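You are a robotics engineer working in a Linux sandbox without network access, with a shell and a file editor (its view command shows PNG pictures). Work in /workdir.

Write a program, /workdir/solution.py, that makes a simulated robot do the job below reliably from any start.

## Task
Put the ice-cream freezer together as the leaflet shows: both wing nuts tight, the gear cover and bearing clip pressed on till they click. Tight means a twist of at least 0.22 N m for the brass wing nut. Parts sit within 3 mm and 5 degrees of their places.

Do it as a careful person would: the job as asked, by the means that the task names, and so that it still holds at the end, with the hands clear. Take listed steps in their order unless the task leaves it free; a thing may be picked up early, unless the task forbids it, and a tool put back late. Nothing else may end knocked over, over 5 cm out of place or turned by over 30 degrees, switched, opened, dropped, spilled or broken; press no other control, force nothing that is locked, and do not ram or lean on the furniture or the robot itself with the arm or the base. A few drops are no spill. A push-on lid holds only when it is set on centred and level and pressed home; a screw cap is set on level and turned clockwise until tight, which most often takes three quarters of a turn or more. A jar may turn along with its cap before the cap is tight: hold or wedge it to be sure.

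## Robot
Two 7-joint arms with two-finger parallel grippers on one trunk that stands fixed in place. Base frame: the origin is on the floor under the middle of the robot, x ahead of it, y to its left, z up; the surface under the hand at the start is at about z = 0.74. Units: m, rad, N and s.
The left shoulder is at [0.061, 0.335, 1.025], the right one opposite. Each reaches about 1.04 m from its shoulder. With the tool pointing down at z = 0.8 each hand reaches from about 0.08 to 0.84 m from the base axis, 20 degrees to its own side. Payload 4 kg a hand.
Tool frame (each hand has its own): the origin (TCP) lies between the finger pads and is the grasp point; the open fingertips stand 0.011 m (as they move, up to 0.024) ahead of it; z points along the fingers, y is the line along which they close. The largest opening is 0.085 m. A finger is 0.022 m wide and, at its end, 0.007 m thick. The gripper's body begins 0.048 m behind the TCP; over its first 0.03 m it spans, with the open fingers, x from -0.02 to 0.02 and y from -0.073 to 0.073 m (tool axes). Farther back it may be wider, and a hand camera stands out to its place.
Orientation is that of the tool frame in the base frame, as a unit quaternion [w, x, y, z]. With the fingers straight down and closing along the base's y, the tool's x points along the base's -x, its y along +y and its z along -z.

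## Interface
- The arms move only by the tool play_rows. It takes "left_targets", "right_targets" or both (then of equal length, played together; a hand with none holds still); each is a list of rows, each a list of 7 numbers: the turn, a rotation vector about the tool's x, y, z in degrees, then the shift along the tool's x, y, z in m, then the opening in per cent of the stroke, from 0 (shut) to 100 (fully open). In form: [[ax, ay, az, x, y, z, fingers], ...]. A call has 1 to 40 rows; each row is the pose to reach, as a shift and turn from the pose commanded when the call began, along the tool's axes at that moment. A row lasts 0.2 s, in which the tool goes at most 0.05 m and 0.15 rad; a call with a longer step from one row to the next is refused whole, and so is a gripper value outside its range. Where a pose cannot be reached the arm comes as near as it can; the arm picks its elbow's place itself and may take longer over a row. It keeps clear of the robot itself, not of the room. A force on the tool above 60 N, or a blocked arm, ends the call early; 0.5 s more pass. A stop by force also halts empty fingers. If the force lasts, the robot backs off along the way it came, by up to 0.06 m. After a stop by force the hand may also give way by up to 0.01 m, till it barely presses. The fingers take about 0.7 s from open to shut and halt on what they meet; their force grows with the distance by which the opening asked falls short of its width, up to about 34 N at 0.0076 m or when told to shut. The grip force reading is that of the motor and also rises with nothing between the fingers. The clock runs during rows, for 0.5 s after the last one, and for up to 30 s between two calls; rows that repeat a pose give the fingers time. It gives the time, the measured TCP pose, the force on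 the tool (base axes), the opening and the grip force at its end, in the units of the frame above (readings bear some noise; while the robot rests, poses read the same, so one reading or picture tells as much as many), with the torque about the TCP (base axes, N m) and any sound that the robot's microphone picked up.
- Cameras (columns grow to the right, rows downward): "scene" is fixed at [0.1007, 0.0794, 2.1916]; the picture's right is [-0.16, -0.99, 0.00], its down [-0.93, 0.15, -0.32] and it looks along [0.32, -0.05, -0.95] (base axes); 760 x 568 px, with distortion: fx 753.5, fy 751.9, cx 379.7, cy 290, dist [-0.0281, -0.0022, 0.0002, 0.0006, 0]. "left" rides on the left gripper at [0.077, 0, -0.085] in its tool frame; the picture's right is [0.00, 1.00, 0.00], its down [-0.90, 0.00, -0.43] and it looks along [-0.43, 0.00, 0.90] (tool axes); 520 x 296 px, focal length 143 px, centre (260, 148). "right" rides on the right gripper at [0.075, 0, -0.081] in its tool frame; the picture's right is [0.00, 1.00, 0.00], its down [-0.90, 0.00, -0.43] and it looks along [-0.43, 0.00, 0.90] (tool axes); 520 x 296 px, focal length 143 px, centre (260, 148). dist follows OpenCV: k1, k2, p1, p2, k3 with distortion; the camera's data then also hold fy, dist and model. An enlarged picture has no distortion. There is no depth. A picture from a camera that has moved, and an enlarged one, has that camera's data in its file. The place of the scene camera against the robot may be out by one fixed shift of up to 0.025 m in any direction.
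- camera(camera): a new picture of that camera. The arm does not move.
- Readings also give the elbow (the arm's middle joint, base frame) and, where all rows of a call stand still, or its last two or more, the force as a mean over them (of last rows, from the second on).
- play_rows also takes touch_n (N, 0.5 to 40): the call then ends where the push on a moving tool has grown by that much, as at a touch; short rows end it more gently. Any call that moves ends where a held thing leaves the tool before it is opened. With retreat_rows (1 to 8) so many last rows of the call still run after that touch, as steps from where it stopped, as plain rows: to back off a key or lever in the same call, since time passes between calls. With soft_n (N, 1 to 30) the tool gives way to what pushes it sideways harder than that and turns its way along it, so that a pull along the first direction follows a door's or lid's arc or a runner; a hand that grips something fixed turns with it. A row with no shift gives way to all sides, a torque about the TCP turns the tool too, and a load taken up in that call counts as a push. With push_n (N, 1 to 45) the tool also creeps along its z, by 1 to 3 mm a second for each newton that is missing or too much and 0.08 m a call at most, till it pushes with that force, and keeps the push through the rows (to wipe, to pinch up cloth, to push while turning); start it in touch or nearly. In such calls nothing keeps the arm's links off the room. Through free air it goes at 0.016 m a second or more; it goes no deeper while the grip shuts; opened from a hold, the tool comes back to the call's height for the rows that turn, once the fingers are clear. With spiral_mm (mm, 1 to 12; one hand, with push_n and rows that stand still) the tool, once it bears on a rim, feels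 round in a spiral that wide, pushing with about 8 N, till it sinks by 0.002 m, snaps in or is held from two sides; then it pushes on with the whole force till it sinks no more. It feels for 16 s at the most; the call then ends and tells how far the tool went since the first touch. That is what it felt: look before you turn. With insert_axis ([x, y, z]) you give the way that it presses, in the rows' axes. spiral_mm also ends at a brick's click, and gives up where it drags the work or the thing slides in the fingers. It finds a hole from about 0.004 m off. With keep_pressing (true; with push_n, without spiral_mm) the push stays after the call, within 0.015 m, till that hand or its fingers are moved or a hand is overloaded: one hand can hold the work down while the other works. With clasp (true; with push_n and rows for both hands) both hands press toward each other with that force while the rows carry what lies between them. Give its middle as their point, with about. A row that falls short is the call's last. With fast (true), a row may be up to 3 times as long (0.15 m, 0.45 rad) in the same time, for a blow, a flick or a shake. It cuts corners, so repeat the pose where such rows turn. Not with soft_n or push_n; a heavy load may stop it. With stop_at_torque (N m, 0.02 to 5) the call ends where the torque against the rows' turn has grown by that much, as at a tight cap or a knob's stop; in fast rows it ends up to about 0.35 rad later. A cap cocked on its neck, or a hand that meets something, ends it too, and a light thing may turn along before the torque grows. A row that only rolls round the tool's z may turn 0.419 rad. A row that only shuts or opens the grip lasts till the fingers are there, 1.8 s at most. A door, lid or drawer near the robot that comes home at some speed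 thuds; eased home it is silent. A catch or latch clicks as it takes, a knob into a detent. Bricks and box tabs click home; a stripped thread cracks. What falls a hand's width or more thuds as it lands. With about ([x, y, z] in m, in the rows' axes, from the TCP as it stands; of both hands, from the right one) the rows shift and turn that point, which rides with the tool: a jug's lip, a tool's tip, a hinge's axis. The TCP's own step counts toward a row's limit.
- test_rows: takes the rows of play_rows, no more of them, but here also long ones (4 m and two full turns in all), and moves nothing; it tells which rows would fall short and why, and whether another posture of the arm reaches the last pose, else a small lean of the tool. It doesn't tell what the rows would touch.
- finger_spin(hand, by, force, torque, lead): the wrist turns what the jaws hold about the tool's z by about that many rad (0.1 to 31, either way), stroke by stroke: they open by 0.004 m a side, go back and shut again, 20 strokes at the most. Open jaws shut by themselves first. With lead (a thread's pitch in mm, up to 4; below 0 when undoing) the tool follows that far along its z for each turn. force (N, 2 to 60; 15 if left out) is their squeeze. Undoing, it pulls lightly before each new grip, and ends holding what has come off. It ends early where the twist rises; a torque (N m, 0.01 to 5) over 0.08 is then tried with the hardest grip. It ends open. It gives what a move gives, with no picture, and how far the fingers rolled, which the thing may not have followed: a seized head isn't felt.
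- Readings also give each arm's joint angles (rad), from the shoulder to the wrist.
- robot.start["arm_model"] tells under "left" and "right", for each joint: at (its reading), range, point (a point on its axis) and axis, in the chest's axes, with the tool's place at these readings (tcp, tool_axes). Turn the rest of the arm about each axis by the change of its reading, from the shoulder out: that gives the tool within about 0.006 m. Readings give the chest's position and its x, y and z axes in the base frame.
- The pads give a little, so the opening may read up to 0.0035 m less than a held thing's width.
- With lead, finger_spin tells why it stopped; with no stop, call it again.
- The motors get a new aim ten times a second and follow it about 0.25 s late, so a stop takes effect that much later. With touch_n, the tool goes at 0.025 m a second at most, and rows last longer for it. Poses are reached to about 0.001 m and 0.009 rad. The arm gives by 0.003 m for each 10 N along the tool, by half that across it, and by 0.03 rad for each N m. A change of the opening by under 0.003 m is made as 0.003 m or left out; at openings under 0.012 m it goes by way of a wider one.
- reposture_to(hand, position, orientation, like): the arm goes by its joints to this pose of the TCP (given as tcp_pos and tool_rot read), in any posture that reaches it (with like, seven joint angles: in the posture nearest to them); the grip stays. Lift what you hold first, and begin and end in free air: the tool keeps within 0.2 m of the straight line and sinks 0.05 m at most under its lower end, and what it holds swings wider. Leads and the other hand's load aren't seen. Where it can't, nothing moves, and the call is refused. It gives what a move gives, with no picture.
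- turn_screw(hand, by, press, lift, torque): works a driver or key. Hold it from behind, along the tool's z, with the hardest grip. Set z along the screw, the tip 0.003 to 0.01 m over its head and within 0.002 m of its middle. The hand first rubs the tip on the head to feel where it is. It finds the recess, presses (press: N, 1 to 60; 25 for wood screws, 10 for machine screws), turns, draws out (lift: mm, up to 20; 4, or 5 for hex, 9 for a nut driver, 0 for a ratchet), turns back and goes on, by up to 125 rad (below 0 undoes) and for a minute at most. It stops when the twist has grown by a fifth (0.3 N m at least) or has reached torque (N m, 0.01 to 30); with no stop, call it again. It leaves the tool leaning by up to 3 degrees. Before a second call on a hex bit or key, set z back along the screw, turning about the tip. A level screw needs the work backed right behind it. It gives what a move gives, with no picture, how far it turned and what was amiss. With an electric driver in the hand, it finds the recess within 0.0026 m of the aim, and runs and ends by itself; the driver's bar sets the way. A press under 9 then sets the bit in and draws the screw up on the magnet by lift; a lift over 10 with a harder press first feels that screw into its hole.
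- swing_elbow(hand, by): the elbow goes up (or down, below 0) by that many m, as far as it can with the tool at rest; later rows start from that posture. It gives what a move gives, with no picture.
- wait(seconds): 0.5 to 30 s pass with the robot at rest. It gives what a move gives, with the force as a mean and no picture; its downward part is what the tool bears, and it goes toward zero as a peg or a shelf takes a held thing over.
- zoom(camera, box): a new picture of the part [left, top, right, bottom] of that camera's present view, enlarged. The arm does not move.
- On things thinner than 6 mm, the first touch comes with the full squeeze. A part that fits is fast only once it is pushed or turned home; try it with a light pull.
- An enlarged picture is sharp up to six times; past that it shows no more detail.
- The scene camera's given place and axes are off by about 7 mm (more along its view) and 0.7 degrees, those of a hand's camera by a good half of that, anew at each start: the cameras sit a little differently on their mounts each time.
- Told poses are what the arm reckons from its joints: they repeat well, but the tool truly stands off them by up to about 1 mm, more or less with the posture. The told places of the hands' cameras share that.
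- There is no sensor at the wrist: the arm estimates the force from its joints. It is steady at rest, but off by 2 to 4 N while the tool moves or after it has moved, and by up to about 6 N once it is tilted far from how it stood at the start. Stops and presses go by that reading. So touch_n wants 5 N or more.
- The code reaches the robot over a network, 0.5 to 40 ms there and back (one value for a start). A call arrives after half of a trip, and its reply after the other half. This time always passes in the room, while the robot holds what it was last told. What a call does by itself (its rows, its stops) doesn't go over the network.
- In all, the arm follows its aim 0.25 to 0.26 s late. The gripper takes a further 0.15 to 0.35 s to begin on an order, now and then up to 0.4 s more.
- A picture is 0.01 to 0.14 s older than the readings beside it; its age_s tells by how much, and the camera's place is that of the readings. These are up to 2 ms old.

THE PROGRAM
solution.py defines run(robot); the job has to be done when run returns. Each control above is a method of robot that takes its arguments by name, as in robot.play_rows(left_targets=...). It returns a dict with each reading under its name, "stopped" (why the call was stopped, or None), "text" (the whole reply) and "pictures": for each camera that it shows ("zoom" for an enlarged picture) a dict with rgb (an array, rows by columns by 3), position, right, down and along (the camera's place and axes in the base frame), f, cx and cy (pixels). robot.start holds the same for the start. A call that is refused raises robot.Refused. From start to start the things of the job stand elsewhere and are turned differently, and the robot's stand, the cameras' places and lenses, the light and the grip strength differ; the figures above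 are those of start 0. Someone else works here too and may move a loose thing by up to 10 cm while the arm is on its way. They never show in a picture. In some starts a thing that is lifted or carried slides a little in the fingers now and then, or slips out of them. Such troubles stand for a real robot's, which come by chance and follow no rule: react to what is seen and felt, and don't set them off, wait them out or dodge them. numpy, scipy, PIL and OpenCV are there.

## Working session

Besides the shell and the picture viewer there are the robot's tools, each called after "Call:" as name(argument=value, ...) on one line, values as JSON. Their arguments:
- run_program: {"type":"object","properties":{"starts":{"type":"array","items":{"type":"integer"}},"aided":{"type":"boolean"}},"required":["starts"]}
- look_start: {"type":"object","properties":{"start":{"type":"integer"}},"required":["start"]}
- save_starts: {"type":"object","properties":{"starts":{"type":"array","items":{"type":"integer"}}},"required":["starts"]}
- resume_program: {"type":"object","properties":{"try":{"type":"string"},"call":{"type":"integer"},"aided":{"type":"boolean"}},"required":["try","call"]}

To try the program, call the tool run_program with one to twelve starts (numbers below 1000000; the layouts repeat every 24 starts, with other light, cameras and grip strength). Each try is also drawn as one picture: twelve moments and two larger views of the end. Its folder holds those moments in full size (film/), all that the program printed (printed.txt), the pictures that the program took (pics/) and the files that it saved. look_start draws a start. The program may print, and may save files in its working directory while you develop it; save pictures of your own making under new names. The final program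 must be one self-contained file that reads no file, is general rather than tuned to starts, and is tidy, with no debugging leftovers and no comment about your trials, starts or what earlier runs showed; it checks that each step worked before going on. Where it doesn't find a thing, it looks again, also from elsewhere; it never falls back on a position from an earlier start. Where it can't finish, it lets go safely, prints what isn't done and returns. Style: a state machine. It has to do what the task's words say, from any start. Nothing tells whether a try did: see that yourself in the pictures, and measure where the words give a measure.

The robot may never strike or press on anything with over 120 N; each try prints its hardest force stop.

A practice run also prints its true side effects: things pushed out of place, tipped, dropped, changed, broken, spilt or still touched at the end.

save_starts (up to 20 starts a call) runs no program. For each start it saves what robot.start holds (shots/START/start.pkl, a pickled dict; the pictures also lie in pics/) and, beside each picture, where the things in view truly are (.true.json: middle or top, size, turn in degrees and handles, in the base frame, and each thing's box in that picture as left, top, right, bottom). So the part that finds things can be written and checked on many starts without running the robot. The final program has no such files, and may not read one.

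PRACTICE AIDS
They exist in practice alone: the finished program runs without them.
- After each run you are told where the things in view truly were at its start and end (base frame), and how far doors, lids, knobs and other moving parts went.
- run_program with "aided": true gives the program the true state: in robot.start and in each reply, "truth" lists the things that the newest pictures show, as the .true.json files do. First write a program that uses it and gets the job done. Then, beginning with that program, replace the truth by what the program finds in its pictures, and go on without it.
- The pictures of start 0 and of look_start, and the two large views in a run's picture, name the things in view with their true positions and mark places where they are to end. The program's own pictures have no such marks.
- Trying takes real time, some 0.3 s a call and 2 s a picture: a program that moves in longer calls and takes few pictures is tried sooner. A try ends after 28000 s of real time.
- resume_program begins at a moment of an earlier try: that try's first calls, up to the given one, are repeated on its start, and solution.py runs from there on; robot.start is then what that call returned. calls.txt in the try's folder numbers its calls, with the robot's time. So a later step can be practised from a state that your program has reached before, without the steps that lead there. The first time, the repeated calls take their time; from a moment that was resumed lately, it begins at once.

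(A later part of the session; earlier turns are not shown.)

```bash
cd /workdir; cat src/e_search.py src/f_plan.py
```

```text
# ------------------------------------------------------------------------------------------------------------ search

# The hues of each material, in shade and in glare: log(red / green) and log(blue / green), less those of the table.
HUES = [("table", (0, 0)), ("steel", (0.14, 0.2)), ("blue", (-0.3, 0.6)), ("wood", (0.42, -0.25)), ("wood", (0.24, -0.07)),
        ("brass", (0.2, -0.6)), ("red", (1.0, 0.1))]
MATERIALS = ["table", "steel", "blue", "wood", "brass", "red", "black"]
FOUND = 0.43                    # the share of its edges that a thing must show in the overview
CELL = 2.0
MAP_X, MAP_Y = np.arange(330, 980, CELL), np.arange(-680, 760, CELL)


def draw_hull(image, pixels, value):
    cv2.fillConvexPoly(image, cv2.convexHull(np.clip(np.round(pixels), -9999, 9999).astype(np.int32)), value)


def materials_in(view):
    """For each pixel, which of the materials it may show."""
    tones = np.log(cv2.GaussianBlur(view.rgb.astype(np.float32), (0, 0), 0.8) + 8)
    tones = np.dstack([tones[..., 0] - tones[..., 1], tones[..., 2] - tones[..., 1], tones[..., 1]])
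    green = (tones[..., 0] < -0.01) & (tones[..., 1] < -0.08) & (tones[..., 1] > -0.45)
    tones -= np.median(tones[green], axis=0) if green.any() else 0
    nearest = np.argmin([norm(tones[..., :2] - np.float32(hue), axis=2) for _, hue in HUES], axis=0)
    shown = {name: np.array([name == other for other, _ in HUES])[nearest] for name in MATERIALS}
    shown["black"] = shown["steel"] & (tones[..., 2] < -0.45)
    return np.dstack([shown[name] for name in MATERIALS]).astype(np.float32)


def template(things, level):
    """How things look from above, with a margin of table: offsets in cells, heights, materials and weights."""
    half = 110
    heights, materials = np.zeros((2, 2 * half + 1, 2 * half + 1), np.float32)
    clouds = [(apply(inv(level) @ thing.pose @ solid.at, solid.skin()), solid.colour)
              for thing in things for solid in thing.shape.solids]
    for cloud, colour in sorted(clouds, key=lambda pair: pair[0][:, 2].max()):
        draw_hull(heights, cloud[:, 1::-1] / CELL + half, cloud[:, 2].max())
        draw_hull(materials, cloud[:, 1::-1] / CELL + half, MATERIALS.index(colour))
    distance, nearest = distance_transform_edt(heights == 0, return_indices=True)
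    cells = np.argwhere((distance == 0) | (distance > 1) & (distance < 4.5))
    materials = materials[tuple(cells.T)].astype(int)
    shares = np.sqrt(np.bincount(materials))
    shares[0] = shares[1:].sum()
    weights = (shares / shares.sum())[materials] / np.bincount(materials)[materials]
    return cells - half, 8 * np.round(heights[tuple(nearest)][tuple(cells.T)] / 8), materials, weights


class Search:
    """Finds parts on the table: the pictures are laid over each other at the heights of a part's top faces."""

    def __init__(self, views, known):
        self.views, self.known = views, []
        self.materials = [materials_in(view) for view in views]
        self.open = [np.ones(view.rgb.shape[:2], np.float32) for view in views]
        for view, mask in zip(views, self.open):
            for solid in hand_shape(round(view.width)).solids:
                draw_hull(mask, view.project(apply(view.tool @ solid.at, solid.corners)), 0)
        for thing in known:
            self.add(thing)

    def add(self, thing):
        self.known.append(thing)
        for view, mask in zip(self.views, self.open):
            for solid in thing.shape.solids:
                draw_hull(mask, view.project(apply(thing.pose @ solid.at, solid.skin())), 0)

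    def layer(self, height, material):
        """A map of how surely the material is seen at that height over the table."""
        total = np.zeros((len(MAP_X), len(MAP_Y), 2), np.float32)
        cell_to_room = np.array([[0, CELL, MAP_X[0]], [CELL, 0, MAP_Y[0]], [0, 0, TABLE + height], [0, 0, 1]])
        for view, materials, mask in zip(self.views, self.materials, self.open):
            lens = np.array([[view.focal, 0, view.centre[0]], [0, view.focal, view.centre[1]], [0, 0, 1]])
            x, y, z = view.camera[:3, 3]
            steep = np.outer(*(np.exp(-(offset / (z - TABLE - height) / 0.35) ** 2) for offset in (MAP_X - x, MAP_Y - y)))
            total += steep[..., None] * cv2.warpPerspective(
                np.dstack([materials[..., material] * mask, mask]), lens @ inv(view.camera)[:3] @ cell_to_room,
                total.shape[1::-1], flags=cv2.INTER_LINEAR | cv2.WARP_INVERSE_MAP)
        return total[..., 0] / (total[..., 1] + 0.002)

    def likely_places(self, thing, riders, count=5):
        """The best matches for a thing and what rides on it, as pairs of score and pose."""
        cells, heights, materials, weights = template([thing, *riders], thing.pose @ inv(thing.rest))
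        layers = {key: self.layer(*key) for key in set(zip(heights, materials))}
        symmetry = 1 if any(rider.kind is FRAME for rider in riders) else thing.kind.symmetry
        yaws = np.arange(0, 360 / symmetry, np.clip(300 / thing.shape.size, 4, 15)) if symmetry else [0]
        half, scores = int(norm(cells, axis=1).max()) + 1, []
        for yaw in yaws:
            spots = np.round(cells @ pose(yaw=yaw)[:2, :2].T).astype(int) + half
            inner = outer = 0
            for (height, material), layer in layers.items():
                chosen = (heights == height) & (materials == material)
                kernel = np.zeros((2 * half + 1, 2 * half + 1), np.float32)
                np.add.at(kernel, tuple(spots[chosen].T), 2 * weights[chosen])
                match = cv2.filter2D(layer, -1, kernel, borderType=cv2.BORDER_CONSTANT)
                inner, outer = (inner + match, outer) if material else (inner, outer + match)
            scores.append(inner * outer)
        best, turn, places = np.max(scores, axis=0), np.argmax(scores, axis=0), []
        for _ in range(count):
            i, j = np.unravel_index(best.argmax(), best.shape)
            places.append((best[i, j], pose(MAP_X[i], MAP_Y[j], TABLE, yaw=yaws[turn[i, j]]) @ thing.rest))
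            cv2.circle(best, (int(j), int(i)), max(10, half // 2), 0, -1)
        return places

    def refit(self, thing, riders=()):
        """Fits a thing to the three pictures that show it best."""
        others = [*self.known, *riders]
        shown = {view: view.shows(thing.points[::20], [other for other in self.known if other is not thing]).mean()
                 for view in self.views}
        seeing = [view for view in self.views if shown[view] > 0.6 * max(shown.values())]
        seeing.sort(key=lambda view: norm(view.camera[:2, 3] - thing.middle[:2]))
        return best_fit(thing, [thing.pose], seeing[:3], others, FLAT, COARSE[1:-1])

    def locate(self, thing, riders=()):
        """Moves the thing to its best match on the table and gives its share; zero if no match is good enough."""
        places, (best, share, found) = self.likely_places(thing, riders), (0.3, 0.0, thing.pose)
        for offsets in ((0,), (-7, 7)):
            for (score, where), x, y in product(places, offsets, offsets):
                thing.pose = shifted(where, x, y)
                if 0.8 * np.sqrt(score) > best and (seen := self.refit(thing, riders)) > max(FOUND, best / np.sqrt(score)):
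                    best, share, found = seen * np.sqrt(score), seen, thing.pose
            if share:
                break
        thing.pose = found
        return share


# ---------------------------------------------------------------------------------------------------------- planning

@dataclass(eq=False)
class Plan:
    arm: Arm
    grip: Grip
    hold: np.ndarray            # the tool's pose in the part's frame
    place: np.ndarray = None    # where the part goes
    cost: float = 0.0


def ways_to_hold(part):
    """Every grip with every heading and lean: the grips, the tool's poses in the part's frame, and their costs."""
    choices, frame = (FALLEN_GRIPS, inv(part.rest)) if part.fallen else (part.kind.grips, np.eye(4))
    ways = []
    for grip, lean in product(choices, range(-45, 46, 5)):
        if abs(lean) <= grip.lean:
            aside = -np.clip(lean / 5, -grip.toe, grip.toe)
            leaned = pose(aside, z=11 * np.sin(np.radians(abs(lean))), pitch=lean) @ DOWN @ pose(z=-11 - advance(grip.width))
            cost = grip.cost + abs(lean) / (10 if lean < 0 else 5)
            ways += [(grip, frame @ pose(*grip.tips, yaw=heading) @ leaned, cost) for heading in grip.headings]
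    grips, holds, costs = zip(*ways)
    return grips, np.array(holds), np.array(costs)


class Room:
    """The things as a cloud of points, to tell how much room a hand has among them."""

    def __init__(self, things, exact):
        clouds = [thing.points for thing in things]
        self.points = np.concatenate(clouds)
        self.slack = np.concatenate([np.full(len(cloud), 0.0 if thing in exact else 4.0)
                                     for thing, cloud in zip(things, clouds)])
        self.loose = self.slack > 0

    def cost(self, tool, grip):
        """For the hand coming straight down to this pose: infinite if it touches, small if it has room to spare."""
        hand = hand_shape(grip.width + grip.play, grip.width, True)
        if apply(tool, hand.points)[:, 2].min() < TABLE + 1:
            return np.inf
        near = norm(self.points[:, :2] - tool[:2, 3], axis=1) < 130 + 250 * norm(tool[:2, 2])
        points, slack, loose, least = self.points[near], self.slack[near], self.loose[near], 12.0
        for rise in (0, 10, 22, 36, 55, 80):
            above = points[:, 2] > tool[2, 3] + rise - 45
            gaps = hand.gap(apply(inv(shifted(tool, z=rise)), points[above])) - slack[above]
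            if gaps.min(initial=1) < 0.5:
                return np.inf
            least = gaps[loose[above]].min(initial=least)
        return (12 - least) / 6


def raised(poses, height):
    return pose(z=height) @ poses


def slid(where, change):
    return shifted(where, *change[:2]) @ pose(yaw=change[2])


def over_stud(tub_pose, x):
    """The upright tool over the nut on the stud at x."""
    return pose(*apply(tub_pose, (x, 0, NUT_ON + 60))) @ DOWN


@dataclass
class Planner:
    arms: list
    things: list
    tried: list = ()            # the tool's poses at grasps that have come to nothing

    def move(self, part, places, entry):
        """The best way for one hand to take the part and bring it to one of the places, or None."""
        grips, holds, costs = ways_to_hold(part)
        picks, puts = part.pose @ holds, np.array(places)[None] @ holds[:, None]
        for tool in self.tried:
            costs = costs + 3 * (np.abs(picks - tool) < (0.4, 0.4, 0.4, 15)).all((1, 2))
        totals = np.array([(costs + arm.strain(picks) / 2 + arm.strain(raised(picks, 25)) / 2)[:, None]
                           + arm.strain(puts) / 2 + arm.strain(raised(puts, entry + 6)) for arm in self.arms])
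        fixed = [thing for thing in self.things if thing.done or thing is part.anchor]
        pick_room = Room(self.things, fixed + [part] if part.anchor else [part])
        put_room = Room([thing for thing in self.things if thing is not part], fixed)
        pick_cost = lru_cache(None)(lambda way: pick_room.cost(picks[way], grips[way]))
        best, weighed = None, 0
        for index in np.argsort(totals, axis=None):
            arm, way, place = np.unravel_index(index, totals.shape)
            cost = totals[arm, way, place]
            if cost >= (best.cost if best else np.inf) or weighed > 300:
                break
            cost += pick_cost(way)
            if cost < (best.cost if best else np.inf):
                cost, weighed = cost + put_room.cost(puts[way, place], grips[way]), weighed + 1
                if cost < (best.cost if best else np.inf):
                    best = Plan(self.arms[arm], grips[way], holds[way], places[place], cost)
        return best

    def relocation(self, part, ground, suits):
        """A way to put the part down near the robot, at a free spot within the ground that `suits` accepts; or None."""
        cloud = np.concatenate([thing.points for thing in self.things if thing is not part])[::3]
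        level = part.pose @ inv(part.rest)
        radius = norm(part.points[:, :2] - level[:2, 3], axis=1).max()
        border, spots = ConvexHull(ground).equations, []
        for x, y in product(range(430, 760, 30), range(-480, 481, 30)):
            distance = norm(cloud[:, :2] - (x, y), axis=1)
            free = min(distance.min() - radius, distance[cloud[:, 2] > TABLE + 60].min() - 70)
            if free > 15 and -(border @ (x, y, 1)).max() > min(radius + 15, 60):
                spots.append((abs(y) + x - 3 * min(free, 50), x, y))
        home, plan = part.pose, None
        for _, x, y in sorted(spots)[:25]:
            plan = self.move(part, [pose(x, y, TABLE, yaw=a) @ part.rest for a in ALL_ROUND], 20)
            if plan:
                part.pose = plan.place
                plan = plan if suits() else None
                part.pose = home
            if plan:
                break
        return plan

    def stretch(self, tool):
        return min(arm.stretch(tool) for arm in self.arms)

    def studs_in_reach(self, tub_pose, spare):
        return all(self.stretch(over_stud(tub_pose, x)) < REACH - spare for x in (STUD, -STUD))

    def hems_in(self, tub_pose):
        """Whether a tub standing there keeps the hands from a part that lies beside it."""
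        beside = [part for part in self.things
                  if part.kind.grips and not (part.done or part.anchor) and norm((part.pose - tub_pose)[:2, 3]) < 200]
        return not all(Planner(self.arms, [Thing(TUB, tub_pose), part]).move(part, [part.pose], 20) for part in beside)

    def shift(self, tub):
        """The smallest slide and turn of the tub that gives the hands room and lets them reach both studs, or None."""
        others = [thing for thing in self.things if not thing.done]
        cloud, room, loose = np.concatenate([thing.points for thing in others]), Room(self.things, [tub]), Room(others, [])
        cloud = cloud[norm(cloud[:, :2] - tub.pose[:2, 3], axis=1) < 260]
        grips, holds, costs = ways_to_hold(tub)
        shifts = []
        for change in product(range(0, -121, -15), range(-60, 61, 15), range(-90, 91, 15)):
            goal = slid(tub.pose, change)
            if self.studs_in_reach(goal, 12):
                clip = self.stretch(over_stud(goal @ pose(yaw=90), BEARING))
                shifts.append((np.hypot(*change[:2]) / 25 + abs(change[2]) / 30 + max(clip - 700, 0) / 25, change))
        for _, change in sorted(shifts):
            path = np.array([slid(tub.pose, np.multiply(change, share)) for share in np.linspace(0, 1, 9)])
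            gaps = [tub.shape.gap(apply(inv(where), cloud)).min(initial=99) for where in path]
            if min(gaps) < min(10, gaps[0]) or self.hems_in(path[-1]):
                continue
            totals = np.array([3 * costs + arm.strain(raised(path[None] @ holds[:, None], 30)).max(1) for arm in self.arms])
            for index in np.argsort(totals, axis=None)[:20]:
                arm, way = np.unravel_index(index, totals.shape)
                if totals[arm, way] + room.cost(tub.pose @ holds[way], grips[way]) + max(
                        loose.cost(where @ holds[way], grips[way]) for where in path[2::2]) < np.inf:
                    return Plan(self.arms[arm], grips[way], holds[way], path[-1])
        return None
```

```bash
cd /workdir; sed -n 1,300p src/g_job.py
```

```text
# ----------------------------------------------------------------------------------------------------------- the job

TOUCH = 7.0                             # N: the push that counts as a touch
SEEN = 0.42                             # the share of its edges that a thing must show in a close picture
IN_HAND = (1, 0.3, 2, 0.5, 3, 0.5)      # how a part can slide between the fingers, in the tool frame
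TIGHT = 0.3                             # N m: what a nut must be measured to bear
MOST_TROUBLES = 8                       # in one step
LOOKOUTS = ((510, 450), (770, 450), (770, 270), (770, 90), (630, 30), (510, 90), (510, 270))
PARTS = (STAND, FRAME, LID, CAN, DASHER, CRANK, COVER, SCRAPER, GEAR, SPACER, CLIP, NUT)    # in the order of the search


class Job:
    """The state machine. Each state is a method that does one thing, checks it, and returns the next state."""

    def __init__(self, robot):
        self.robot = robot
        self.arms = [Arm(robot, "left"), Arm(robot, "right")]
        self.things, self.tried = [], []
        self.todo = [(step, places) for step in STEPS for places in step.places]
        self.ground = []            # places where things have stood, and which are therefore on the table
        self.finger_views = {}
        self.calibrated = False
        self.arm, self.part, self.plan = self.arms[0], None, None
        self.place = None           # where the part goes, in its base's frame; None if it is only moved aside
        self.origin = None          # where it can be put back, and on what
        self.troubles = self.surveys = self.attempts = 0

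    def run(self):
        state = self.wake
        while state:
            try:
                state = state()
            except (Trouble, ValueError, self.robot.Refused) as trouble:
                print(f"Trouble: {trouble}")
                self.troubles += 1
                state = self.recover if self.troubles <= MOST_TROUBLES else self.give_up

    # what the states share

    def find(self, kind):
        for thing in self.things:
            if thing.kind is kind:
                return thing
        raise Trouble(f"the {kind.name} was not found")

    def loose(self, kind):
        return [thing for thing in self.things if thing.kind is kind and not thing.done]

    def other(self, arm):
        return self.arms[1 - self.arms.index(arm)]

    @property
    def step(self):
        return self.todo[0][0]

    @property
    def base(self):
        return self.find(self.step.base)

    def safe_height(self, arm, tool):
        """The height at which the tool, turned like this, and its load pass over everything."""
        top = max([TABLE + 175] + [thing.points[:, 2].max() for thing in self.things if thing is not arm.load])
        hang = 25.0 if arm.load is None else -(apply(arm.load.local, arm.load.shape.points) @ tool[2, :3]).min()
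        return top + 20 + max(hang, 25.0)

    def travel(self, arm, goal, opening=None):
        """Goes to the goal with the other arm out of the way, unless that one is offering a part."""
        if self.other(arm).load is None:
            self.park(self.other(arm))
        self.arm = arm
        self.go(arm, goal, opening)

    def go(self, arm, goal, opening=None):
        """Goes up, across and down."""
        if norm((arm.pose - goal)[:3, 3]) < 2 and norm(turn_of(inv(arm.pose) @ goal)) < 1 and opening is None:
            return
        height = max(self.safe_height(arm, arm.pose), self.safe_height(arm, goal))
        corners = [shifted(end, z=height - end[2, 3]) for end in (arm.pose, goal) if end[2, 3] < height - 1]
        arm.move(*corners, goal, opening=opening)

    def park(self, arm):
        if norm(arm.pose - arm.parking) > 10:
            self.go(arm, arm.parking)

    def ease(self, arm):
        """Lifts the hand clear and parks it with the arm in an easy posture."""
        rise = self.safe_height(arm, arm.pose) + 50 - arm.pose[2, 3]
        if rise > 0:
            arm.play(arm.line(arm.pose, shifted(arm.pose, z=rise), 20))
        arm.unwind(arm.parking)

    def look_down_on(self, point, size, turned_like, higher=0.0):
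        """Looks at the point from straight above, or from as far back as it takes to see past the hand and its load."""
        arm, heading = self.arm, pose(*point, yaw=yaw_of(turned_like))
        field_of_view = apply(heading, list(product((-size / 5, 0, size / 5), (-size / 3, 0, size / 3), [0])))
        height = self.safe_height(arm, turned_like) + higher
        tools = [arm.over(apply(heading, (-back, 0, 0)), turned_like, height) for back in range(0, 91, 15)]
        hidden = [arm.hides(arm.within_reach(tool), field_of_view).sum() + 0.4 * i for i, tool in enumerate(tools)]
        self.travel(arm, tools[np.argmin(hidden)])
        return arm.look(point, size)

    def see_tub(self, turned_like):
        """Finds the tub anew, since work on it may push it about."""
        tub = self.find(TUB)
        known, views = tub.pose, [self.look_down_on(apply(tub.pose, (0, 0, 125)), 270, turned_like, 15)]
        for offsets, enough in (((0,), 0.62), ((0, -12, 12), 0.52)):
            guesses = [slid(known, change) for change in product(offsets, offsets, (0, -13, 13))]
            if best_fit(tub, guesses, views, self.things) > enough:
                return
        tub.pose = known
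        raise Trouble("the tub is not where it was")

    def height(self, goal):
        return self.arm.pose[2, 3] - goal[2, 3]

    def lower(self, goal, height, step):
        """Lowers the tool to that height above the goal, unless it meets something. Gives the height left."""
        for _ in range(4):
            before = self.height(goal)
            self.arm.glide(shifted(goal, z=height), step, touch_n=TOUCH)
            if self.height(goal) < height + 1.2 or before - self.height(goal) < 1:
                break
        return self.height(goal)

    def sink(self, seat, entries):
        """Lowers the held part to its seat, easing it in wherever it catches. Tells whether it got there."""
        self.arm.heard = ""
        for entry in (*entries, 0):
            for height, step in ((entry + 9, 5), (entry + 4, 2.5), (entry - 4, 1.5)):
                if self.height(seat) > height + 1 and self.lower(seat, height, step) > height + 1.5:
                    break
            past = max(entry - 2.6, 2)
            if self.height(seat) > entry + 3 and not self.attempts:
                return False
            if self.height(seat) > past:
                self.arm.bear_down(12, self.height(seat) - past)
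            if self.height(seat) > past and entry:
                self.arm.feel_round()
            if self.height(seat) > past + 1:
                return False
        return True

    def follow_slide(self):
        """Looks at the held part, and takes account of it if it has clearly slid or swung between the fingers."""
        arm, part = self.arm, self.part
        held, pads = part.pose, arm.pose @ pose(z=advance(arm.grip.width) + 3)
        views = [arm.look(part.middle, 2.2 * part.shape.size)]
        freedom, swings = (IN_HAND[:4] + (0, 0), (0,)) if part.kind is CLIP else (IN_HAND, (0, -7, 7, -15, 15))
        unmoved = fit(part, views, self.things, np.multiply(freedom, 0.05), FINE[2:], pads)
        guesses = [shifted(pads @ pose(pitch=swing) @ inv(pads) @ held, z=-drop)
                   for drop, swing in product((0, 3, 6, 10, 15), swings)]
        clearly = 0.03 if self.attempts else 0.09
        if best_fit(part, guesses, views, self.things, freedom, FINE[1:], pads) < max(unmoved + clearly, SEEN):
            part.pose = held

    def let_go(self, anchor):
        arm, part = self.arm, self.part
        part.ride_on(anchor)
        arm.release()
        arm.move(shifted(arm.pose, z=max(30.0, part.points[:, 2].max() + 40 - arm.pose[2, 3])), step=20)

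    # finding things

    def wake(self):
        """Moves the hands aside and finds, from its own fingers, how each camera sits."""
        for arm in self.arms:
            with suppress(self.robot.Refused):
                arm.unwind(arm.parking)
            self.park(arm)
        for arm in self.arms:
            arm.set_fingers(45)
            view, results = arm.look(apply(arm.pose, (0, 0, -3)), 60), []
            for offset in product((-6, 0, 6), repeat=3):
                arm.mount = rigid(arm.told_mount, CAMERA + offset)
                results.append((fit_mount(arm, [view], (2.5, 1.5, 1, 0.6, 0.4, 0.25)), arm.mount))
            share, arm.mount = max(results, key=lambda result: result[0])
            if share < 0.5:
                raise Trouble(f"the {arm.side} camera does not show the fingers")
            self.finger_views[arm] = [view]
        return self.survey

    def survey(self):
        """Looks over the whole table for every part that is not yet in place, and again from other spots if one lacks."""
        views = []
        for _ in range(2):
            dx, dy = ((0, 0), (50, -60), (-40, 60))[self.surveys % 3]
            self.surveys += 1
            for arm, (x, y) in product(self.arms, LOOKOUTS):
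                spot = np.array([x + dx, arm.sign * (y + dy), TABLE])
                self.travel(arm, arm.over(spot, pose(pitch=-20 if x > 600 else 0) @ DOWN, 1100), STROKE)
                views.append(arm.look(spot, 340))
            search = Search(views, [])
            self.find_tub(search)
            self.find_parts(search)
            if len(self.things) > sum(kind.count for kind in PARTS):
                break
        self.ground += [point[:2] for thing in self.things for point in thing.points if point[2] < TABLE + 2]
        return self.choose if self.calibrated else self.calibrate

    def find_tub(self, search):
        built = [thing for thing in self.things if thing.done]
        if not built:
            tub = Thing(TUB, pose(z=TABLE))
            if not search.locate(tub):
                raise Trouble("the tub was not found")
            tub.pose = pose(*tub.pose[:3, 3], yaw=wrap(yaw_of(tub.pose) + 45, 180) - 45)
            tub.done, built = True, [tub]
            self.things.append(tub)
        elif search.refit(built[0], built[1:]) < 0.55:
            tub, yaw = built[0], yaw_of(built[0].pose)
            if not search.locate(tub, built[1:]):
                raise Trouble("the tub was not found again")
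            tub.pose = pose(*tub.pose[:3, 3], yaw=yaw + wrap(yaw_of(tub.pose) - yaw, 180))
        for thing in built:
            search.add(thing)

    def find_parts(self, search):
        """Looks for each part on the table, on the stand, and on the freezer if it was last there."""
        for kind in PARTS:
            perched = [thing for thing in self.loose(kind) if isinstance(thing.anchor, Thing) and thing.anchor.done]
            if kind is SCRAPER:
                perched += [Thing(kind, stand.pose @ at, stand) for stand in search.known if stand.kind is STAND
                            for at in ON_STAND]
            for _ in range(kind.count - sum(thing.kind is kind for thing in search.known)):
                shares = {thing: search.refit(thing) for thing in perched if thing not in search.known}
                if max(shares.values(), default=0) < 0.6:
                    for fall in kind.falls if kind is SCRAPER else (None,):
                        thing = Thing(kind, pose(z=TABLE) @ (kind.rest if fall is None else fall), fall=fall)
                        shares[thing] = search.locate(thing)
                if max(shares.values()) > FOUND:
                    search.add(max(shares, key=shares.get))
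        self.things = search.known

    def calibrate(self):
        """Refines the cameras' mounts by looking at the tub with the wrist turned three ways."""
        tub = self.find(TUB)
        for arm in self.arms[::-1]:
            views, first = [], arm.mount
            for turn in (-120, 0, 120):
                self.travel(arm, pose(*tub.pose[:2, 3], 1010, yaw=arm.bearing(tub.pose @ DOWN) + turn) @ DOWN)
                views.append(arm.look(apply(tub.pose, (0, 0, 120)), 250))
            best_fit(tub, turned(tub.pose, (0, -10, 10)), views, (), FLAT, COARSE[:4])
            if fit_mount(arm, self.finger_views[arm], COARSE, tub, views) < 0.55:
                arm.mount = first
                raise Trouble("the tub is not where it was")
        self.calibrated = True
        return self.choose

    # deciding

    def choose(self):
        """Picks the next thing to move, and the way to hold it."""
        if not self.todo:
            return self.finish
        planner = Planner([arm for arm in self.arms if arm.load is None], self.things, self.tried)
        for arm in planner.arms:
            if arm.cramped:
                self.ease(arm)
        for nut, (index, (step, places)) in product(self.loose(NUT), enumerate(self.todo[:2])):
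            if step.kind is NUT and norm((self.find(TUB).pose @ places[0] - nut.pose)[:2, 3]) < 4:
                self.part, self.place = nut, places[0]
                self.todo.insert(0, self.todo.pop(index))
                return self.run_down
        if not (self.choose_tub(planner) or self.choose_early(planner)):
            self.choose_part(planner)
        if self.plan is None:
            raise Trouble(f"there is no way to take the {self.part.kind.name}")
        self.tried.append(self.part.pose @ self.plan.hold)
        self.attempts = 0
        return self.approach

    def choose_part(self, planner):
        step, base = self.step, self.base
        parts, entries = self.loose(step.kind), [entry for entry in self.todo if entry[0] is step]
        if not parts:
            raise Trouble(f"the {step.kind.name} was not found")
        if all(part.fallen for part in parts):
            self.part, self.plan, self.place = parts[0], planner.move(parts[0], [parts[0].pose], 20), None
            return
        parts = [part for part in parts if part.anchor in self.arms] or [part for part in parts if not part.fallen]

        def direct(part, places):
            return planner.move(part, [base.pose @ place for place in places], step.entries[0])

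        plans = {(i, j): direct(part, entry[1]) for i, part in enumerate(parts) for j, entry in enumerate(entries)}
        costs = {pair: plan.cost if plan else 100 for pair, plan in plans.items()}
        i, j = min(plans, key=lambda pair: 1.01 * costs[pair] + costs.get((1 - pair[0], 1 - pair[1]), 0))
        self.todo.insert(0, self.todo.pop(j))
        self.part, self.plan = parts[i], plans[i, j]
        self.place = inv(base.pose) @ self.plan.place if self.plan else None
        if self.plan is None and step.kind is not SCRAPER:
            self.plan = planner.relocation(self.part, self.ground, lambda: direct(self.part, entries[j][1]))

    def choose_tub(self, planner):
        """Picks the tub, to slide it a little, if it stands too far away or too close to a part."""
        tub = self.find(TUB)
        if self.step.kind not in (CAN, FRAME) or planner.studs_in_reach(tub.pose, 4) and not planner.hems_in(tub.pose):
            return False
```

```bash
cd /workdir; sed -n 300,600p src/g_job.py; cat dev/hook.py
```

```text
            return False
        self.part, self.plan, self.place = tub, planner.shift(tub), None
        return self.plan is not None

    def choose_early(self, planner):
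        """Picks a later part that would be hard to get at under the frame and the crank, to move it aside now."""
        if self.step.kind is not FRAME:
            return False
        frame = Thing(FRAME, self.base.pose @ self.todo[0][1][0])
        crank = Thing(CRANK, frame.pose @ STEPS[-3].places[0][0] @ STEPS[-3].rests[0])
        frame.done = crank.done = True
        later = Planner(self.arms, [thing for thing in self.things if thing.kind not in (FRAME, CRANK)] + [frame, crank])
        for step in STEPS[-2:]:
            for part in self.loose(step.kind):
                def direct():
                    return later.move(part, [frame.pose @ place for place in step.places[0]], step.entries[0])
                if not direct() and (plan := planner.relocation(part, self.ground, direct)):
                    self.part, self.plan, self.place = part, plan, None
                    return True
        return False

    # taking a part

    def approach(self):
        """Brings the hand over the part, and looks until two pictures agree on where it lies."""
        arm, part, grip = self.plan.arm, self.part, self.plan.grip
        rise = max(30.0, part.points[:, 2].max() + 40 - (part.pose @ self.plan.hold)[2, 3])
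        self.travel(arm, shifted(part.pose @ self.plan.hold, z=rise), grip.width + grip.play)
        arm.grip = grip
        for look in range(4):
            before = part.pose
            turns = (0, -15, 15, -30, 30) if look == 0 and part.kind in (SCRAPER, GEAR, NUT, CLIP) else (0,)
            guesses = [before @ inv(part.rest) @ pose(yaw=a) @ part.rest for a in turns]
            if best_fit(part, guesses, [arm.look(part.middle, 2.4 * part.shape.size)], self.things,
                        FLAT if part.kind.symmetry else ROUND) < SEEN:
                break
            if look and norm((part.pose - before)[:3, 3]) < 1:
                return self.grasp
            arm.move(shifted(part.pose @ self.plan.hold, z=rise - 6))
        raise Trouble(f"the {part.kind.name} is not where it was")

    def grasp(self):
        arm, part, giver = self.arm, self.part, self.other(self.arm)
        pick = part.pose @ self.plan.hold
        if self.lower(pick, 8, 5) > 10 or self.lower(pick, 0, 3) > 2.5:
            raise Trouble(f"the fingers met something on their way down to the {part.kind.name}")
        arm.set_fingers(0)
        if abs(arm.width - arm.grip.width) > 3.2:
            raise Trouble(f"the fingers did not close on the {part.kind.name}")
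        if part.kind is TUB:
            return self.slide_tub
        self.origin = part.pose, part.anchor
        part.ride_on(arm)
        arm.load = part
        if giver.load is part:
            giver.release()
            giver.play([giver.pose @ pose(z=-170)] * 2)
            giver.unwind(giver.parking)
            stand = self.find(STAND)
            self.origin = min((stand.pose @ at for at in ON_STAND), key=lambda peg: arm.strain(peg @ self.plan.hold)), stand
        fit(part, [arm.look(part.middle, 2.2 * part.shape.size)], self.things,
            FLAT if part.kind.symmetry and part.kind is not GEAR else ROUND)
        return self.lift

    def lift(self):
        arm, part = self.arm, self.part
        upright = arm.pose
        if part.kind is SCRAPER and not part.fallen:
            upright = pose(*part.pose[:3, 3], yaw=yaw_of(part.pose)) @ inv(part.local)
        arm.move(shifted(upright, z=2), shifted(upright, z=25), step=10)
        if part.fallen:
            return self.hand_over
        return self.set_down if self.place is None else self.aim

    def hand_over(self):
        """Turns a fallen part upright in the air, and offers it to the other hand."""
        arm, part = self.arm, self.part
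        self.park(arm)
        self.follow_slide()
        hold = inv(part.local)
        turn = -90 * arm.sign - np.degrees(np.arctan2(hold[1, 2], hold[0, 2]))
        arm.unwind(pose(470, -60 * arm.sign, 1080, yaw=turn) @ rigid(hold[:3, :3], 0))
        arm.cramped, part.fallen, part.rest = True, False, part.kind.rest
        return self.choose

    def slide_tub(self):
        """Eases the tub off the table by its wall, and slides it to where both studs are within reach."""
        arm, tub = self.arm, self.part
        hold = inv(tub.pose) @ arm.pose
        change = (*(self.plan.place - tub.pose)[:2, 3], wrap(yaw_of(self.plan.place) - yaw_of(tub.pose)))
        path = [slid(tub.pose, np.multiply(change, share)) @ hold for share in np.linspace(0, 1, 30)]
        arm.play([shifted(tool, z=5) for tool in path] + path[-1:] * 2)
        tub.pose = arm.pose @ inv(hold)
        tub.pose = pose(*tub.pose[:2, 3], TABLE, yaw=yaw_of(tub.pose))
        arm.release()
        self.see_tub(arm.pose)
        return self.choose

    # putting it down

    def aim(self):
        """Looks at the tub, and from straight above at what takes the part."""
        step, base = self.step, self.base
        seat = base.pose @ self.place @ inv(self.part.local)
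        self.see_tub(seat)
        views = [self.look_down_on(apply(base.pose, spot), step.window, seat)
                 for spot in step.spots or [(*self.place[:2, 3], 175)]]
        guesses = [base.pose @ pose(yaw=a) for a in ((0, -18, 18, -36, 36) if base.kind is DASHER else (0,))]
        freedom = (3, 3, 0, 0, 0, 4 if step.spots and base.kind is not CAN else 0)
        if best_fit(base, guesses, views, self.things, freedom, COARSE[2:]) < 0.3:
            raise Trouble(f"the {base.kind.name} is not where it was")
        return self.insert

    def insert(self):
        arm, step, part = self.arm, self.step, self.part
        place = self.base.pose @ self.place
        self.travel(arm, shifted(place @ inv(part.local), z=step.entries[0] + 18))
        self.follow_slide()
        seat = place @ inv(part.local)
        arm.move(shifted(seat, z=step.entries[0] + 12))
        if self.sink(seat, step.entries):
            return self.release
        self.attempts += 1
        if self.attempts == 3:
            raise Trouble(f"the {part.kind.name} does not go in")
        arm.move(shifted(arm.pose, z=step.entries[0] + 12 - self.height(seat)), step=10)
        return self.aim

    def set_down(self):
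        """Puts the part down on the table, at the planned spot."""
        part = self.part
        self.lay(self.plan.place, None)
        if best_fit(part, [part.pose], [self.arm.look(part.middle, 2.4 * part.shape.size)], self.things) < SEEN:
            raise Trouble(f"the {part.kind.name} is not where it was put down")
        return self.choose

    def put_back(self):
        self.lay(*self.origin)
        return self.survey

    def lay(self, where, anchor):
        arm, part = self.arm, self.part
        self.travel(arm, shifted(where @ inv(part.local), z=35))
        self.attempts += 1
        self.follow_slide()
        seat = where @ inv(part.local)
        arm.move(shifted(seat, z=28))
        self.sink(seat, (17,) if anchor else ())
        part.pose = where
        self.let_go(anchor)

    def release(self):
        self.let_go(self.base)
        self.part.rest = np.eye(4)
        return self.run_down if self.step.kind is NUT else self.check

    def press(self):
        """Presses the part home with the fingertips, until it clicks."""
        arm, part = self.arm, self.part
        top = apply(part.pose, (0, 0, part.shape.points[:, 2].max()))
        tool = arm.within_reach(pose(*top, yaw=yaw_of(arm.pose)) @ DOWN @ pose(z=-11 - advance(0)))
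        self.travel(arm, shifted(tool, z=20), 0)
        self.lower(tool, 9, 5)
        self.lower(tool, -10, 1.5)
        arm.bear_down(42, 10)
        arm.play([shifted(arm.pose, z=rise) for rise in (0, 5, 15, 25, 25)])
        if "snap" not in arm.heard:
            raise Trouble(f"the {part.kind.name} does not click home")
        return self.check

    # the wing nuts

    def see_nut(self):
        """Fits the nut on its stud. Gives its height in the tub's frame."""
        nut = self.part
        guesses = [pose(*nut.pose[:3, 3], yaw=yaw_of(nut.pose) + a) for a in range(0, 180, 20)]
        if best_fit(nut, guesses, [self.arm.look(nut.middle, 60)], self.things, (1.5, 1.5, 1.5, 0, 0, 15), COARSE[3:]) < 0.55:
            nut.pose = guesses[0]
            raise Trouble("the wing nut is not on its stud")
        return nut.pose[2, 3] - TABLE

    def behind_wings(self, angle, opening):
        """Sets the fingers round the nut, that far behind its wings. Gives how far the wrist can turn from there."""
        arm, nut = self.arm, self.part
        bearing = arm.bearing(nut.pose @ DOWN)
        turn = wrap(yaw_of(nut.pose) + 90 + angle - bearing - 40, 180) + 40
        tool = pose(*nut.pose[:3, 3], yaw=bearing + turn) @ pose(z=12.5) @ DOWN @ pose(z=-11 - advance(opening))
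        arm.roll(arm.coordinates(arm.pose)[3] - bearing - turn, 23)
        if self.lower(tool, 0, 3) > 2.5:
            raise Trouble("the fingers met something on their way down to the wing nut")
        arm.set_fingers(opening)
        return turn + 110

    def run_down(self):
        """Sweeps the wings round with half-closed fingers, which ride over them once the nut bears."""
        nut = self.part
        above = pose(*nut.pose[:3, 3]) @ pose(z=58) @ DOWN
        arm = min(self.arms, key=lambda arm: max(arm.stretch(above), REACH if arm is self.arm else REACH + 1))
        self.travel(arm, above, 56)
        arm.grip, arm.cramped = NUT.grips[0], True
        height = self.see_nut()
        for _ in range(24):
            near = height < NUT_HOME + 1.8
            sweep = min(self.behind_wings(50, 38), 145 if near else 205)
            arm.roll(sweep, 8 if near else 23, PITCH * sweep / 360, **({"stop_at_torque": 0.45} if near else {}))
            expected = yaw_of(arm.pose) + 90 - 25
            arm.set_fingers(56)
            nut.pose = pose(*nut.pose[:2, 3], nut.pose[2, 3] - PITCH * sweep / 400, yaw=expected)
            height = self.see_nut()
            if near and 8 < (yaw_of(nut.pose) - expected) % 180 < 135:
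                return self.tighten
        raise Trouble("the wing nut does not run down its thread")

    def tighten(self):
        """Turns the nut on in small steps, and measures the twist by how it falls when the fingers let go."""
        arm = self.arm
        for attempt in range(4):
            self.behind_wings(75, 28)
            arm.roll(20, 10)
            free = arm.torque
            for _ in range(18):
                arm.roll(2, 2)
                if arm.torque - free > TIGHT + 0.08 + 0.05 * attempt:
                    break
            loaded = arm.torque
            arm.set_fingers(56)
            twist_borne = loaded - arm.torque
            if self.see_nut() < NUT_HOME + 2 and twist_borne > TIGHT:
                self.place = pose(*self.place[:2, 3], NUT_HOME, yaw=yaw_of(self.part.pose) - yaw_of(self.base.pose))
                return self.check
        self.attempts += 1
        if self.attempts > 3:
            raise Trouble("the wing nut does not get tight")
        return self.run_down

    # checking

    def check(self):
        """Looks whether the part sits in its place, and not higher or aside. One that does not is taken up again."""
        arm, part, step = self.arm, self.part, self.step
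        part.pose = self.base.pose @ self.place @ step.rests[0]
        size = 2.4 * part.shape.size
        self.travel(arm, shifted(arm.pose, z=max(0, self.safe_height(arm, arm.pose) - arm.pose[2, 3])), 60)
        turned_like = arm.pose
        views = [arm.look(part.middle, size), self.look_down_on(part.middle, size, turned_like, 10)]
        self.see_tub(turned_like)
        place, freedom = self.base.pose @ self.place, (2, 2, 0, 25 * (step.kind is CRANK), 0, 4 * bool(step.kind.symmetry))
        *too_high, share = [best_fit(part, [shifted(place @ rest, z=z) for rest in step.rests], views, self.things,
                                     freedom, COARSE[2:], place) for z in (10, 4.5, 0)]
        if share < max(SEEN, max(too_high) - 0.05) or norm((place - part.pose)[:2, 3]) > 4.5:
            raise Trouble(f"the {part.kind.name} is not in its place")
        if step.clicks and "snap" not in arm.heard:
            return self.press
        if step.kind is FRAME:
            part.pose = place
        if step.kind is CAN:
            part.pose = pose(*part.pose[:3, 3], yaw=yaw_of(self.base.pose))
        part.done = True
        self.todo.pop(0)
        self.troubles, self.tried = 0, []
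        return self.choose

    def finish(self):
        for arm in self.arms:
            self.park(arm)
        print("The freezer is put together.")

    # when something has gone wrong

    def recover(self):
        """Gets the hands clear, puts back what they still hold, and starts again from a fresh look."""
        for arm in (self.arm, self.other(self.arm)):
            if arm.load is not None and not arm.holds:
                self.part.ride_on(None)
                if self.place is not None:      # it may have dropped into its place, so that is looked at too
                    self.part.anchor, self.part.local = self.base, self.place
            if arm.grip and not arm.holds:
                arm.release()
            if arm.cramped or arm is self.arm and not arm.holds:
                self.ease(arm)
        for arm in self.arms:
            if arm.holds:
                self.arm = arm
                return self.put_back
        return self.survey if len(self.finger_views) == len(self.arms) else self.wake

    def give_up(self):
        """Lets go safely and says what is left undone."""
        with suppress(Trouble, ValueError, self.robot.Refused):
            if self.recover() == self.put_back:
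                self.put_back()
                self.park(self.arm)
        print("Not done: " + ", ".join(step.kind.name for step, _ in self.todo))


def run(robot):
    Job(robot).run()


# ================= development hooks =================
import pickle, time, traceback, os
AIDED_SURVEY = True
LOG = open('log.txt', 'w', buffering=1); VIEWS = []; FITS = []; G = dict(truth=[], t=0, job=None, state='', n=0)
NAMES = {'wooden freezer tub': TUB, 'cream cylinder': CAN, 'dasher': DASHER, 'white scraper': SCRAPER, 'cylinder lid': LID, 'blue gear frame': FRAME,
         'black spacer': SPACER, 'brass crown gear': GEAR, 'freezer crank': CRANK, 'brass wing nut': NUT, 'blue gear cover': COVER, 'black bearing clip': CLIP}
def L(*a): print(f"[{G['n']:3d} {G['t']:6.1f}]", *a, file=LOG)
def f1(v, n=1): return '(' + ' '.join(f'{x:.{n}f}' for x in np.ravel(v)) + ')'
def P6(T): return f1(np.r_[T[:3, 3], Rotation.from_matrix(T[:3, :3]).as_euler('ZYX', degrees=True)])
def true_pose(t):
    k = NAMES[t['name']]; c = np.array(t['centre']) * 1000; z = t['foot_top_z'][0] * 1000; yaw = t['yaw']
    if k is FRAME: return pose(*c[:2], z, yaw=yaw) @ pose(y=-37)
    if k is SCRAPER: return pose(*c, yaw=yaw, pitch=t['tilt']) @ pose(-6.2, z=46)
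    if k is CRANK: return pose(*c[:2], 740, yaw=yaw - 68.6) @ pose(-29.4, 26.7) @ k.rest
    return pose(*c[:2], z, yaw=yaw)
def near_truth(th):
    c = [t for t in G['truth'] if NAMES.get(t['name']) is th.kind]
    return min(c, key=lambda t: norm(np.array(t['centre']) * 1000 - th.middle)) if c else None
def tstr(th):
    t = near_truth(th)
    return '' if t is None else f"TRUE {f1(true_pose(t)[:3, 3], 0)} yaw {t['yaw']:.0f} tilt {t['tilt']}"
class Spy:
    def __init__(s, r): s.r = r; s.start = r.start; s.Refused = r.Refused; G['truth'] = r.start.get('truth') or []
    def __getattr__(s, name):
        fn = getattr(s.r, name)
        def call(**k):
            G['n'] += 1
            r = fn(**k); G['t'] = r.get('time', G['t'])
            if r.get('truth'): G['truth'] = r['truth']
            if name not in ('camera', 'zoom'):
                h = k.get('hand') or ('left' if 'left_targets' in k else 'right'); rows = k.get(h + '_targets', [])
                o = {a: (np.round(b, 2).tolist() if not isinstance(b, str) else b) for a, b in k.items() if 'targets' not in a and a != 'hand'}
                x = {a: b for a, b in r.items() if not (a.split('_')[0] in ('left', 'right') or a.startswith('chest') or 'joints allow' in a or a in ('text', 'time', 'truth', 'pictures', 'stopped', 'stops so far'))}
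                q = r[h + '_tool_rot']; T = rigid(Rotation.from_quat(q[1:] + q[:1]).as_matrix(), 1000 * np.array(r[h + '_tcp_pos']))
                err = ''
                if rows and G.get('from') is not None:
                    w = G['from'] @ twist(np.r_[np.array(rows[-1][3:6]) * 1000, rows[-1][:3]]); err = 'e' + f1(np.r_[T[:3, 3] - w[:3, 3], turn_of(T @ inv(w))])
                L(' ', h[0], name if name != 'play_rows' else f'{len(rows)}r', o or '', P6(T @ DOWN), err, 'F' + f1(r[h + '_ft_force'], 0), f"Tz{r[h + '_ft_torque'][2]:.2f} w{1000 * r[h + '_grip_width']:.1f} J{np.degrees(r[h + '_joint angles'][5]):.0f},{np.degrees(r[h + '_joint angles'][6]):.0f},{1000 * r[h + '_elbow'][2]:.0f}", r['stopped'] or '', x or '')
            return r
        return call
_read = Arm.read
def read(s, r): _read(s, r); G.setdefault('last', {})[s.side] = s.pose
Arm.read = read
_pr = Spy.__getattr__
def ga(s, name):
    c = _pr(s, name)
    def call(**k):
        G['from'] = G['last']['left' if 'left_targets' in k else 'right'] if name == 'play_rows' else None
        return c(**k)
    return call
Spy.__getattr__ = ga
_view_of = Arm.view_of
def view_of(s, p):
    v = _view_of(s, p); v.id = len(VIEWS)
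    VIEWS.append(dict(rgb=v.rgb, f=p['f'], cx=p['cx'], cy=p['cy'], side=s.side, tool=v.tool, width=v.width, mount=s.mount, truth=G['truth'], state=G['state'], call=G['n'], told_mount=s.told_mount))
    return v
Arm.view_of = view_of
def snap(things): return [(t.kind.name, t.pose, t.rest, t.done) for t in things]
_fit = fit
def note(th, a, views, others, freedom, blurs, r):
    d = inv(a) @ th.pose
    FITS.append(dict(kind=th.kind.name, before=a, after=th.pose, rest=th.rest, views=[v.id for v in views], others=snap([o for o in others if o is not th]), freedom=freedom, blurs=blurs, share=r, state=G['state'], mounts={x.side: x.mount for x in G['job'].arms}))
    L(f'  FIT#{len(FITS) - 1}', th.kind.name, [v.id for v in views], f'share {r:.2f}', 'd' + f1(np.r_[d[:3, 3], turn_of(d)]), P6(th.pose), tstr(th))
def fit(th, views, others, freedom=FLAT, blurs=FINE, about=None):
    a = th.pose; r = _fit(th, views, others, freedom, blurs, about)
    if not G.get('quiet'): note(th, a, views, others, freedom, blurs, r)
    return r
_best = best_fit
def best_fit(th, guesses, views, others, freedom=FLAT, blurs=COARSE, about=None):
    q = G.get('quiet'); G['quiet'] = True; a = th.pose if len(guesses) == 0 else guesses[0]; r = _best(th, guesses, views, others, freedom, blurs, about); G['quiet'] = q
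    if not q: note(th, a, views, others, freedom, blurs, r)
    return r
_loc = Search.locate
def locate(s, th, riders=()):
    G['quiet'] = True; r = _loc(s, th, riders); G['quiet'] = False; keep = th.pose; L('  LOCATE', r); s.refit(th, riders); th.pose = keep
    return r
Search.locate = locate
_fm = fit_mount
def fit_mount(arm, fv, blurs, thing=None, views=()):
    r = _fm(arm, fv, blurs, thing, views)
    if thing: L('  MOUNT', arm.side, f'{r:.2f}', P6(inv(rigid(arm.told_mount, CAMERA)) @ arm.mount), P6(thing.pose), tstr(thing))
    return r
_sink = Job.sink
def sink(s, seat, entries):
    r = _sink(s, seat, entries); L('  SUNK', s.part.kind.name, r, f'{s.height(seat):.1f}', 'off', f1((s.arm.pose - seat)[:2, 3])); return r
Job.sink = sink
_fs = Job.follow_slide
def follow_slide(s):
    a = s.part.pose; t0 = time.process_time(); _fs(s); d = inv(a) @ s.part.pose; t = near_truth(s.part)
    tr = '' if t is None else f"true {f1(true_pose(t)[:3, 3] - a[:3, 3], 0)} tilt {t['tilt']}"
    L('  SLIDE' if norm(d - np.eye(4)) > 1e-6 else '  held', s.part.kind.name, f1(np.r_[(s.part.pose - a)[:3, 3], turn_of(d)]), tr, f'cpu {time.process_time() - t0:.1f}')
Job.follow_slide = follow_slide
SNAPS = []
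_print = print
def print(*a, **k):
    _print(*a, **k) if k or not str(a[0]).startswith('Trouble') else None
    if not k: L('!!', *a)
def dev_run(robot):
    job = G['job'] = Job(Spy(robot))
    for name in STATES:
        def wrapped(fn=getattr(job, name), name=name):
            G['state'] = name
            t0 = time.process_time()
            if name == 'choose': SNAPS.append(dict(call=G['n'], mounts={x.side: x.mount for x in job.arms}, todo=[(STEPS.index(a), [i for i, p in enumerate(a.places) if p is b][0]) for a, b in job.todo], things=[(*x, job.things.index(t.anchor) if t.anchor in job.things else None) for x, t in zip(snap(job.things), job.things)]))
            L('==', name, job.todo[0][0].kind.name if job.todo else '')
            r = fn()
            if name == 'choose' and r == job.approach:
                L('  PLAN', job.plan.arm.side, 'reloc' * (job.place is None), job.part.kind.name, f'cost {job.plan.cost:.1f}', P6(job.part.pose @ job.plan.hold @ DOWN), '->', P6(job.plan.place @ job.plan.hold @ DOWN), f'cpu {time.process_time() - t0:.1f}')
            return r
        setattr(job, name, wrapped)
    try: job.run()
    except Exception: L(traceback.format_exc()); print(traceback.format_exc()[-700:])
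    finally:
        pickle.dump(dict(views=VIEWS, fits=FITS, snaps=SNAPS, told={x.side: x.told_mount.tolist() for x in job.arms}, things=snap(job.things), mounts={x.side: x.mount for x in job.arms}), open('dev.pkl', 'wb'))
        print('left', len(job.todo), 't', G['t'])
run = dev_run
STATES = 'wake survey calibrate choose approach grasp lift hand_over slide_tub aim insert set_down put_back release press run_down tighten check finish recover give_up'.split()
```

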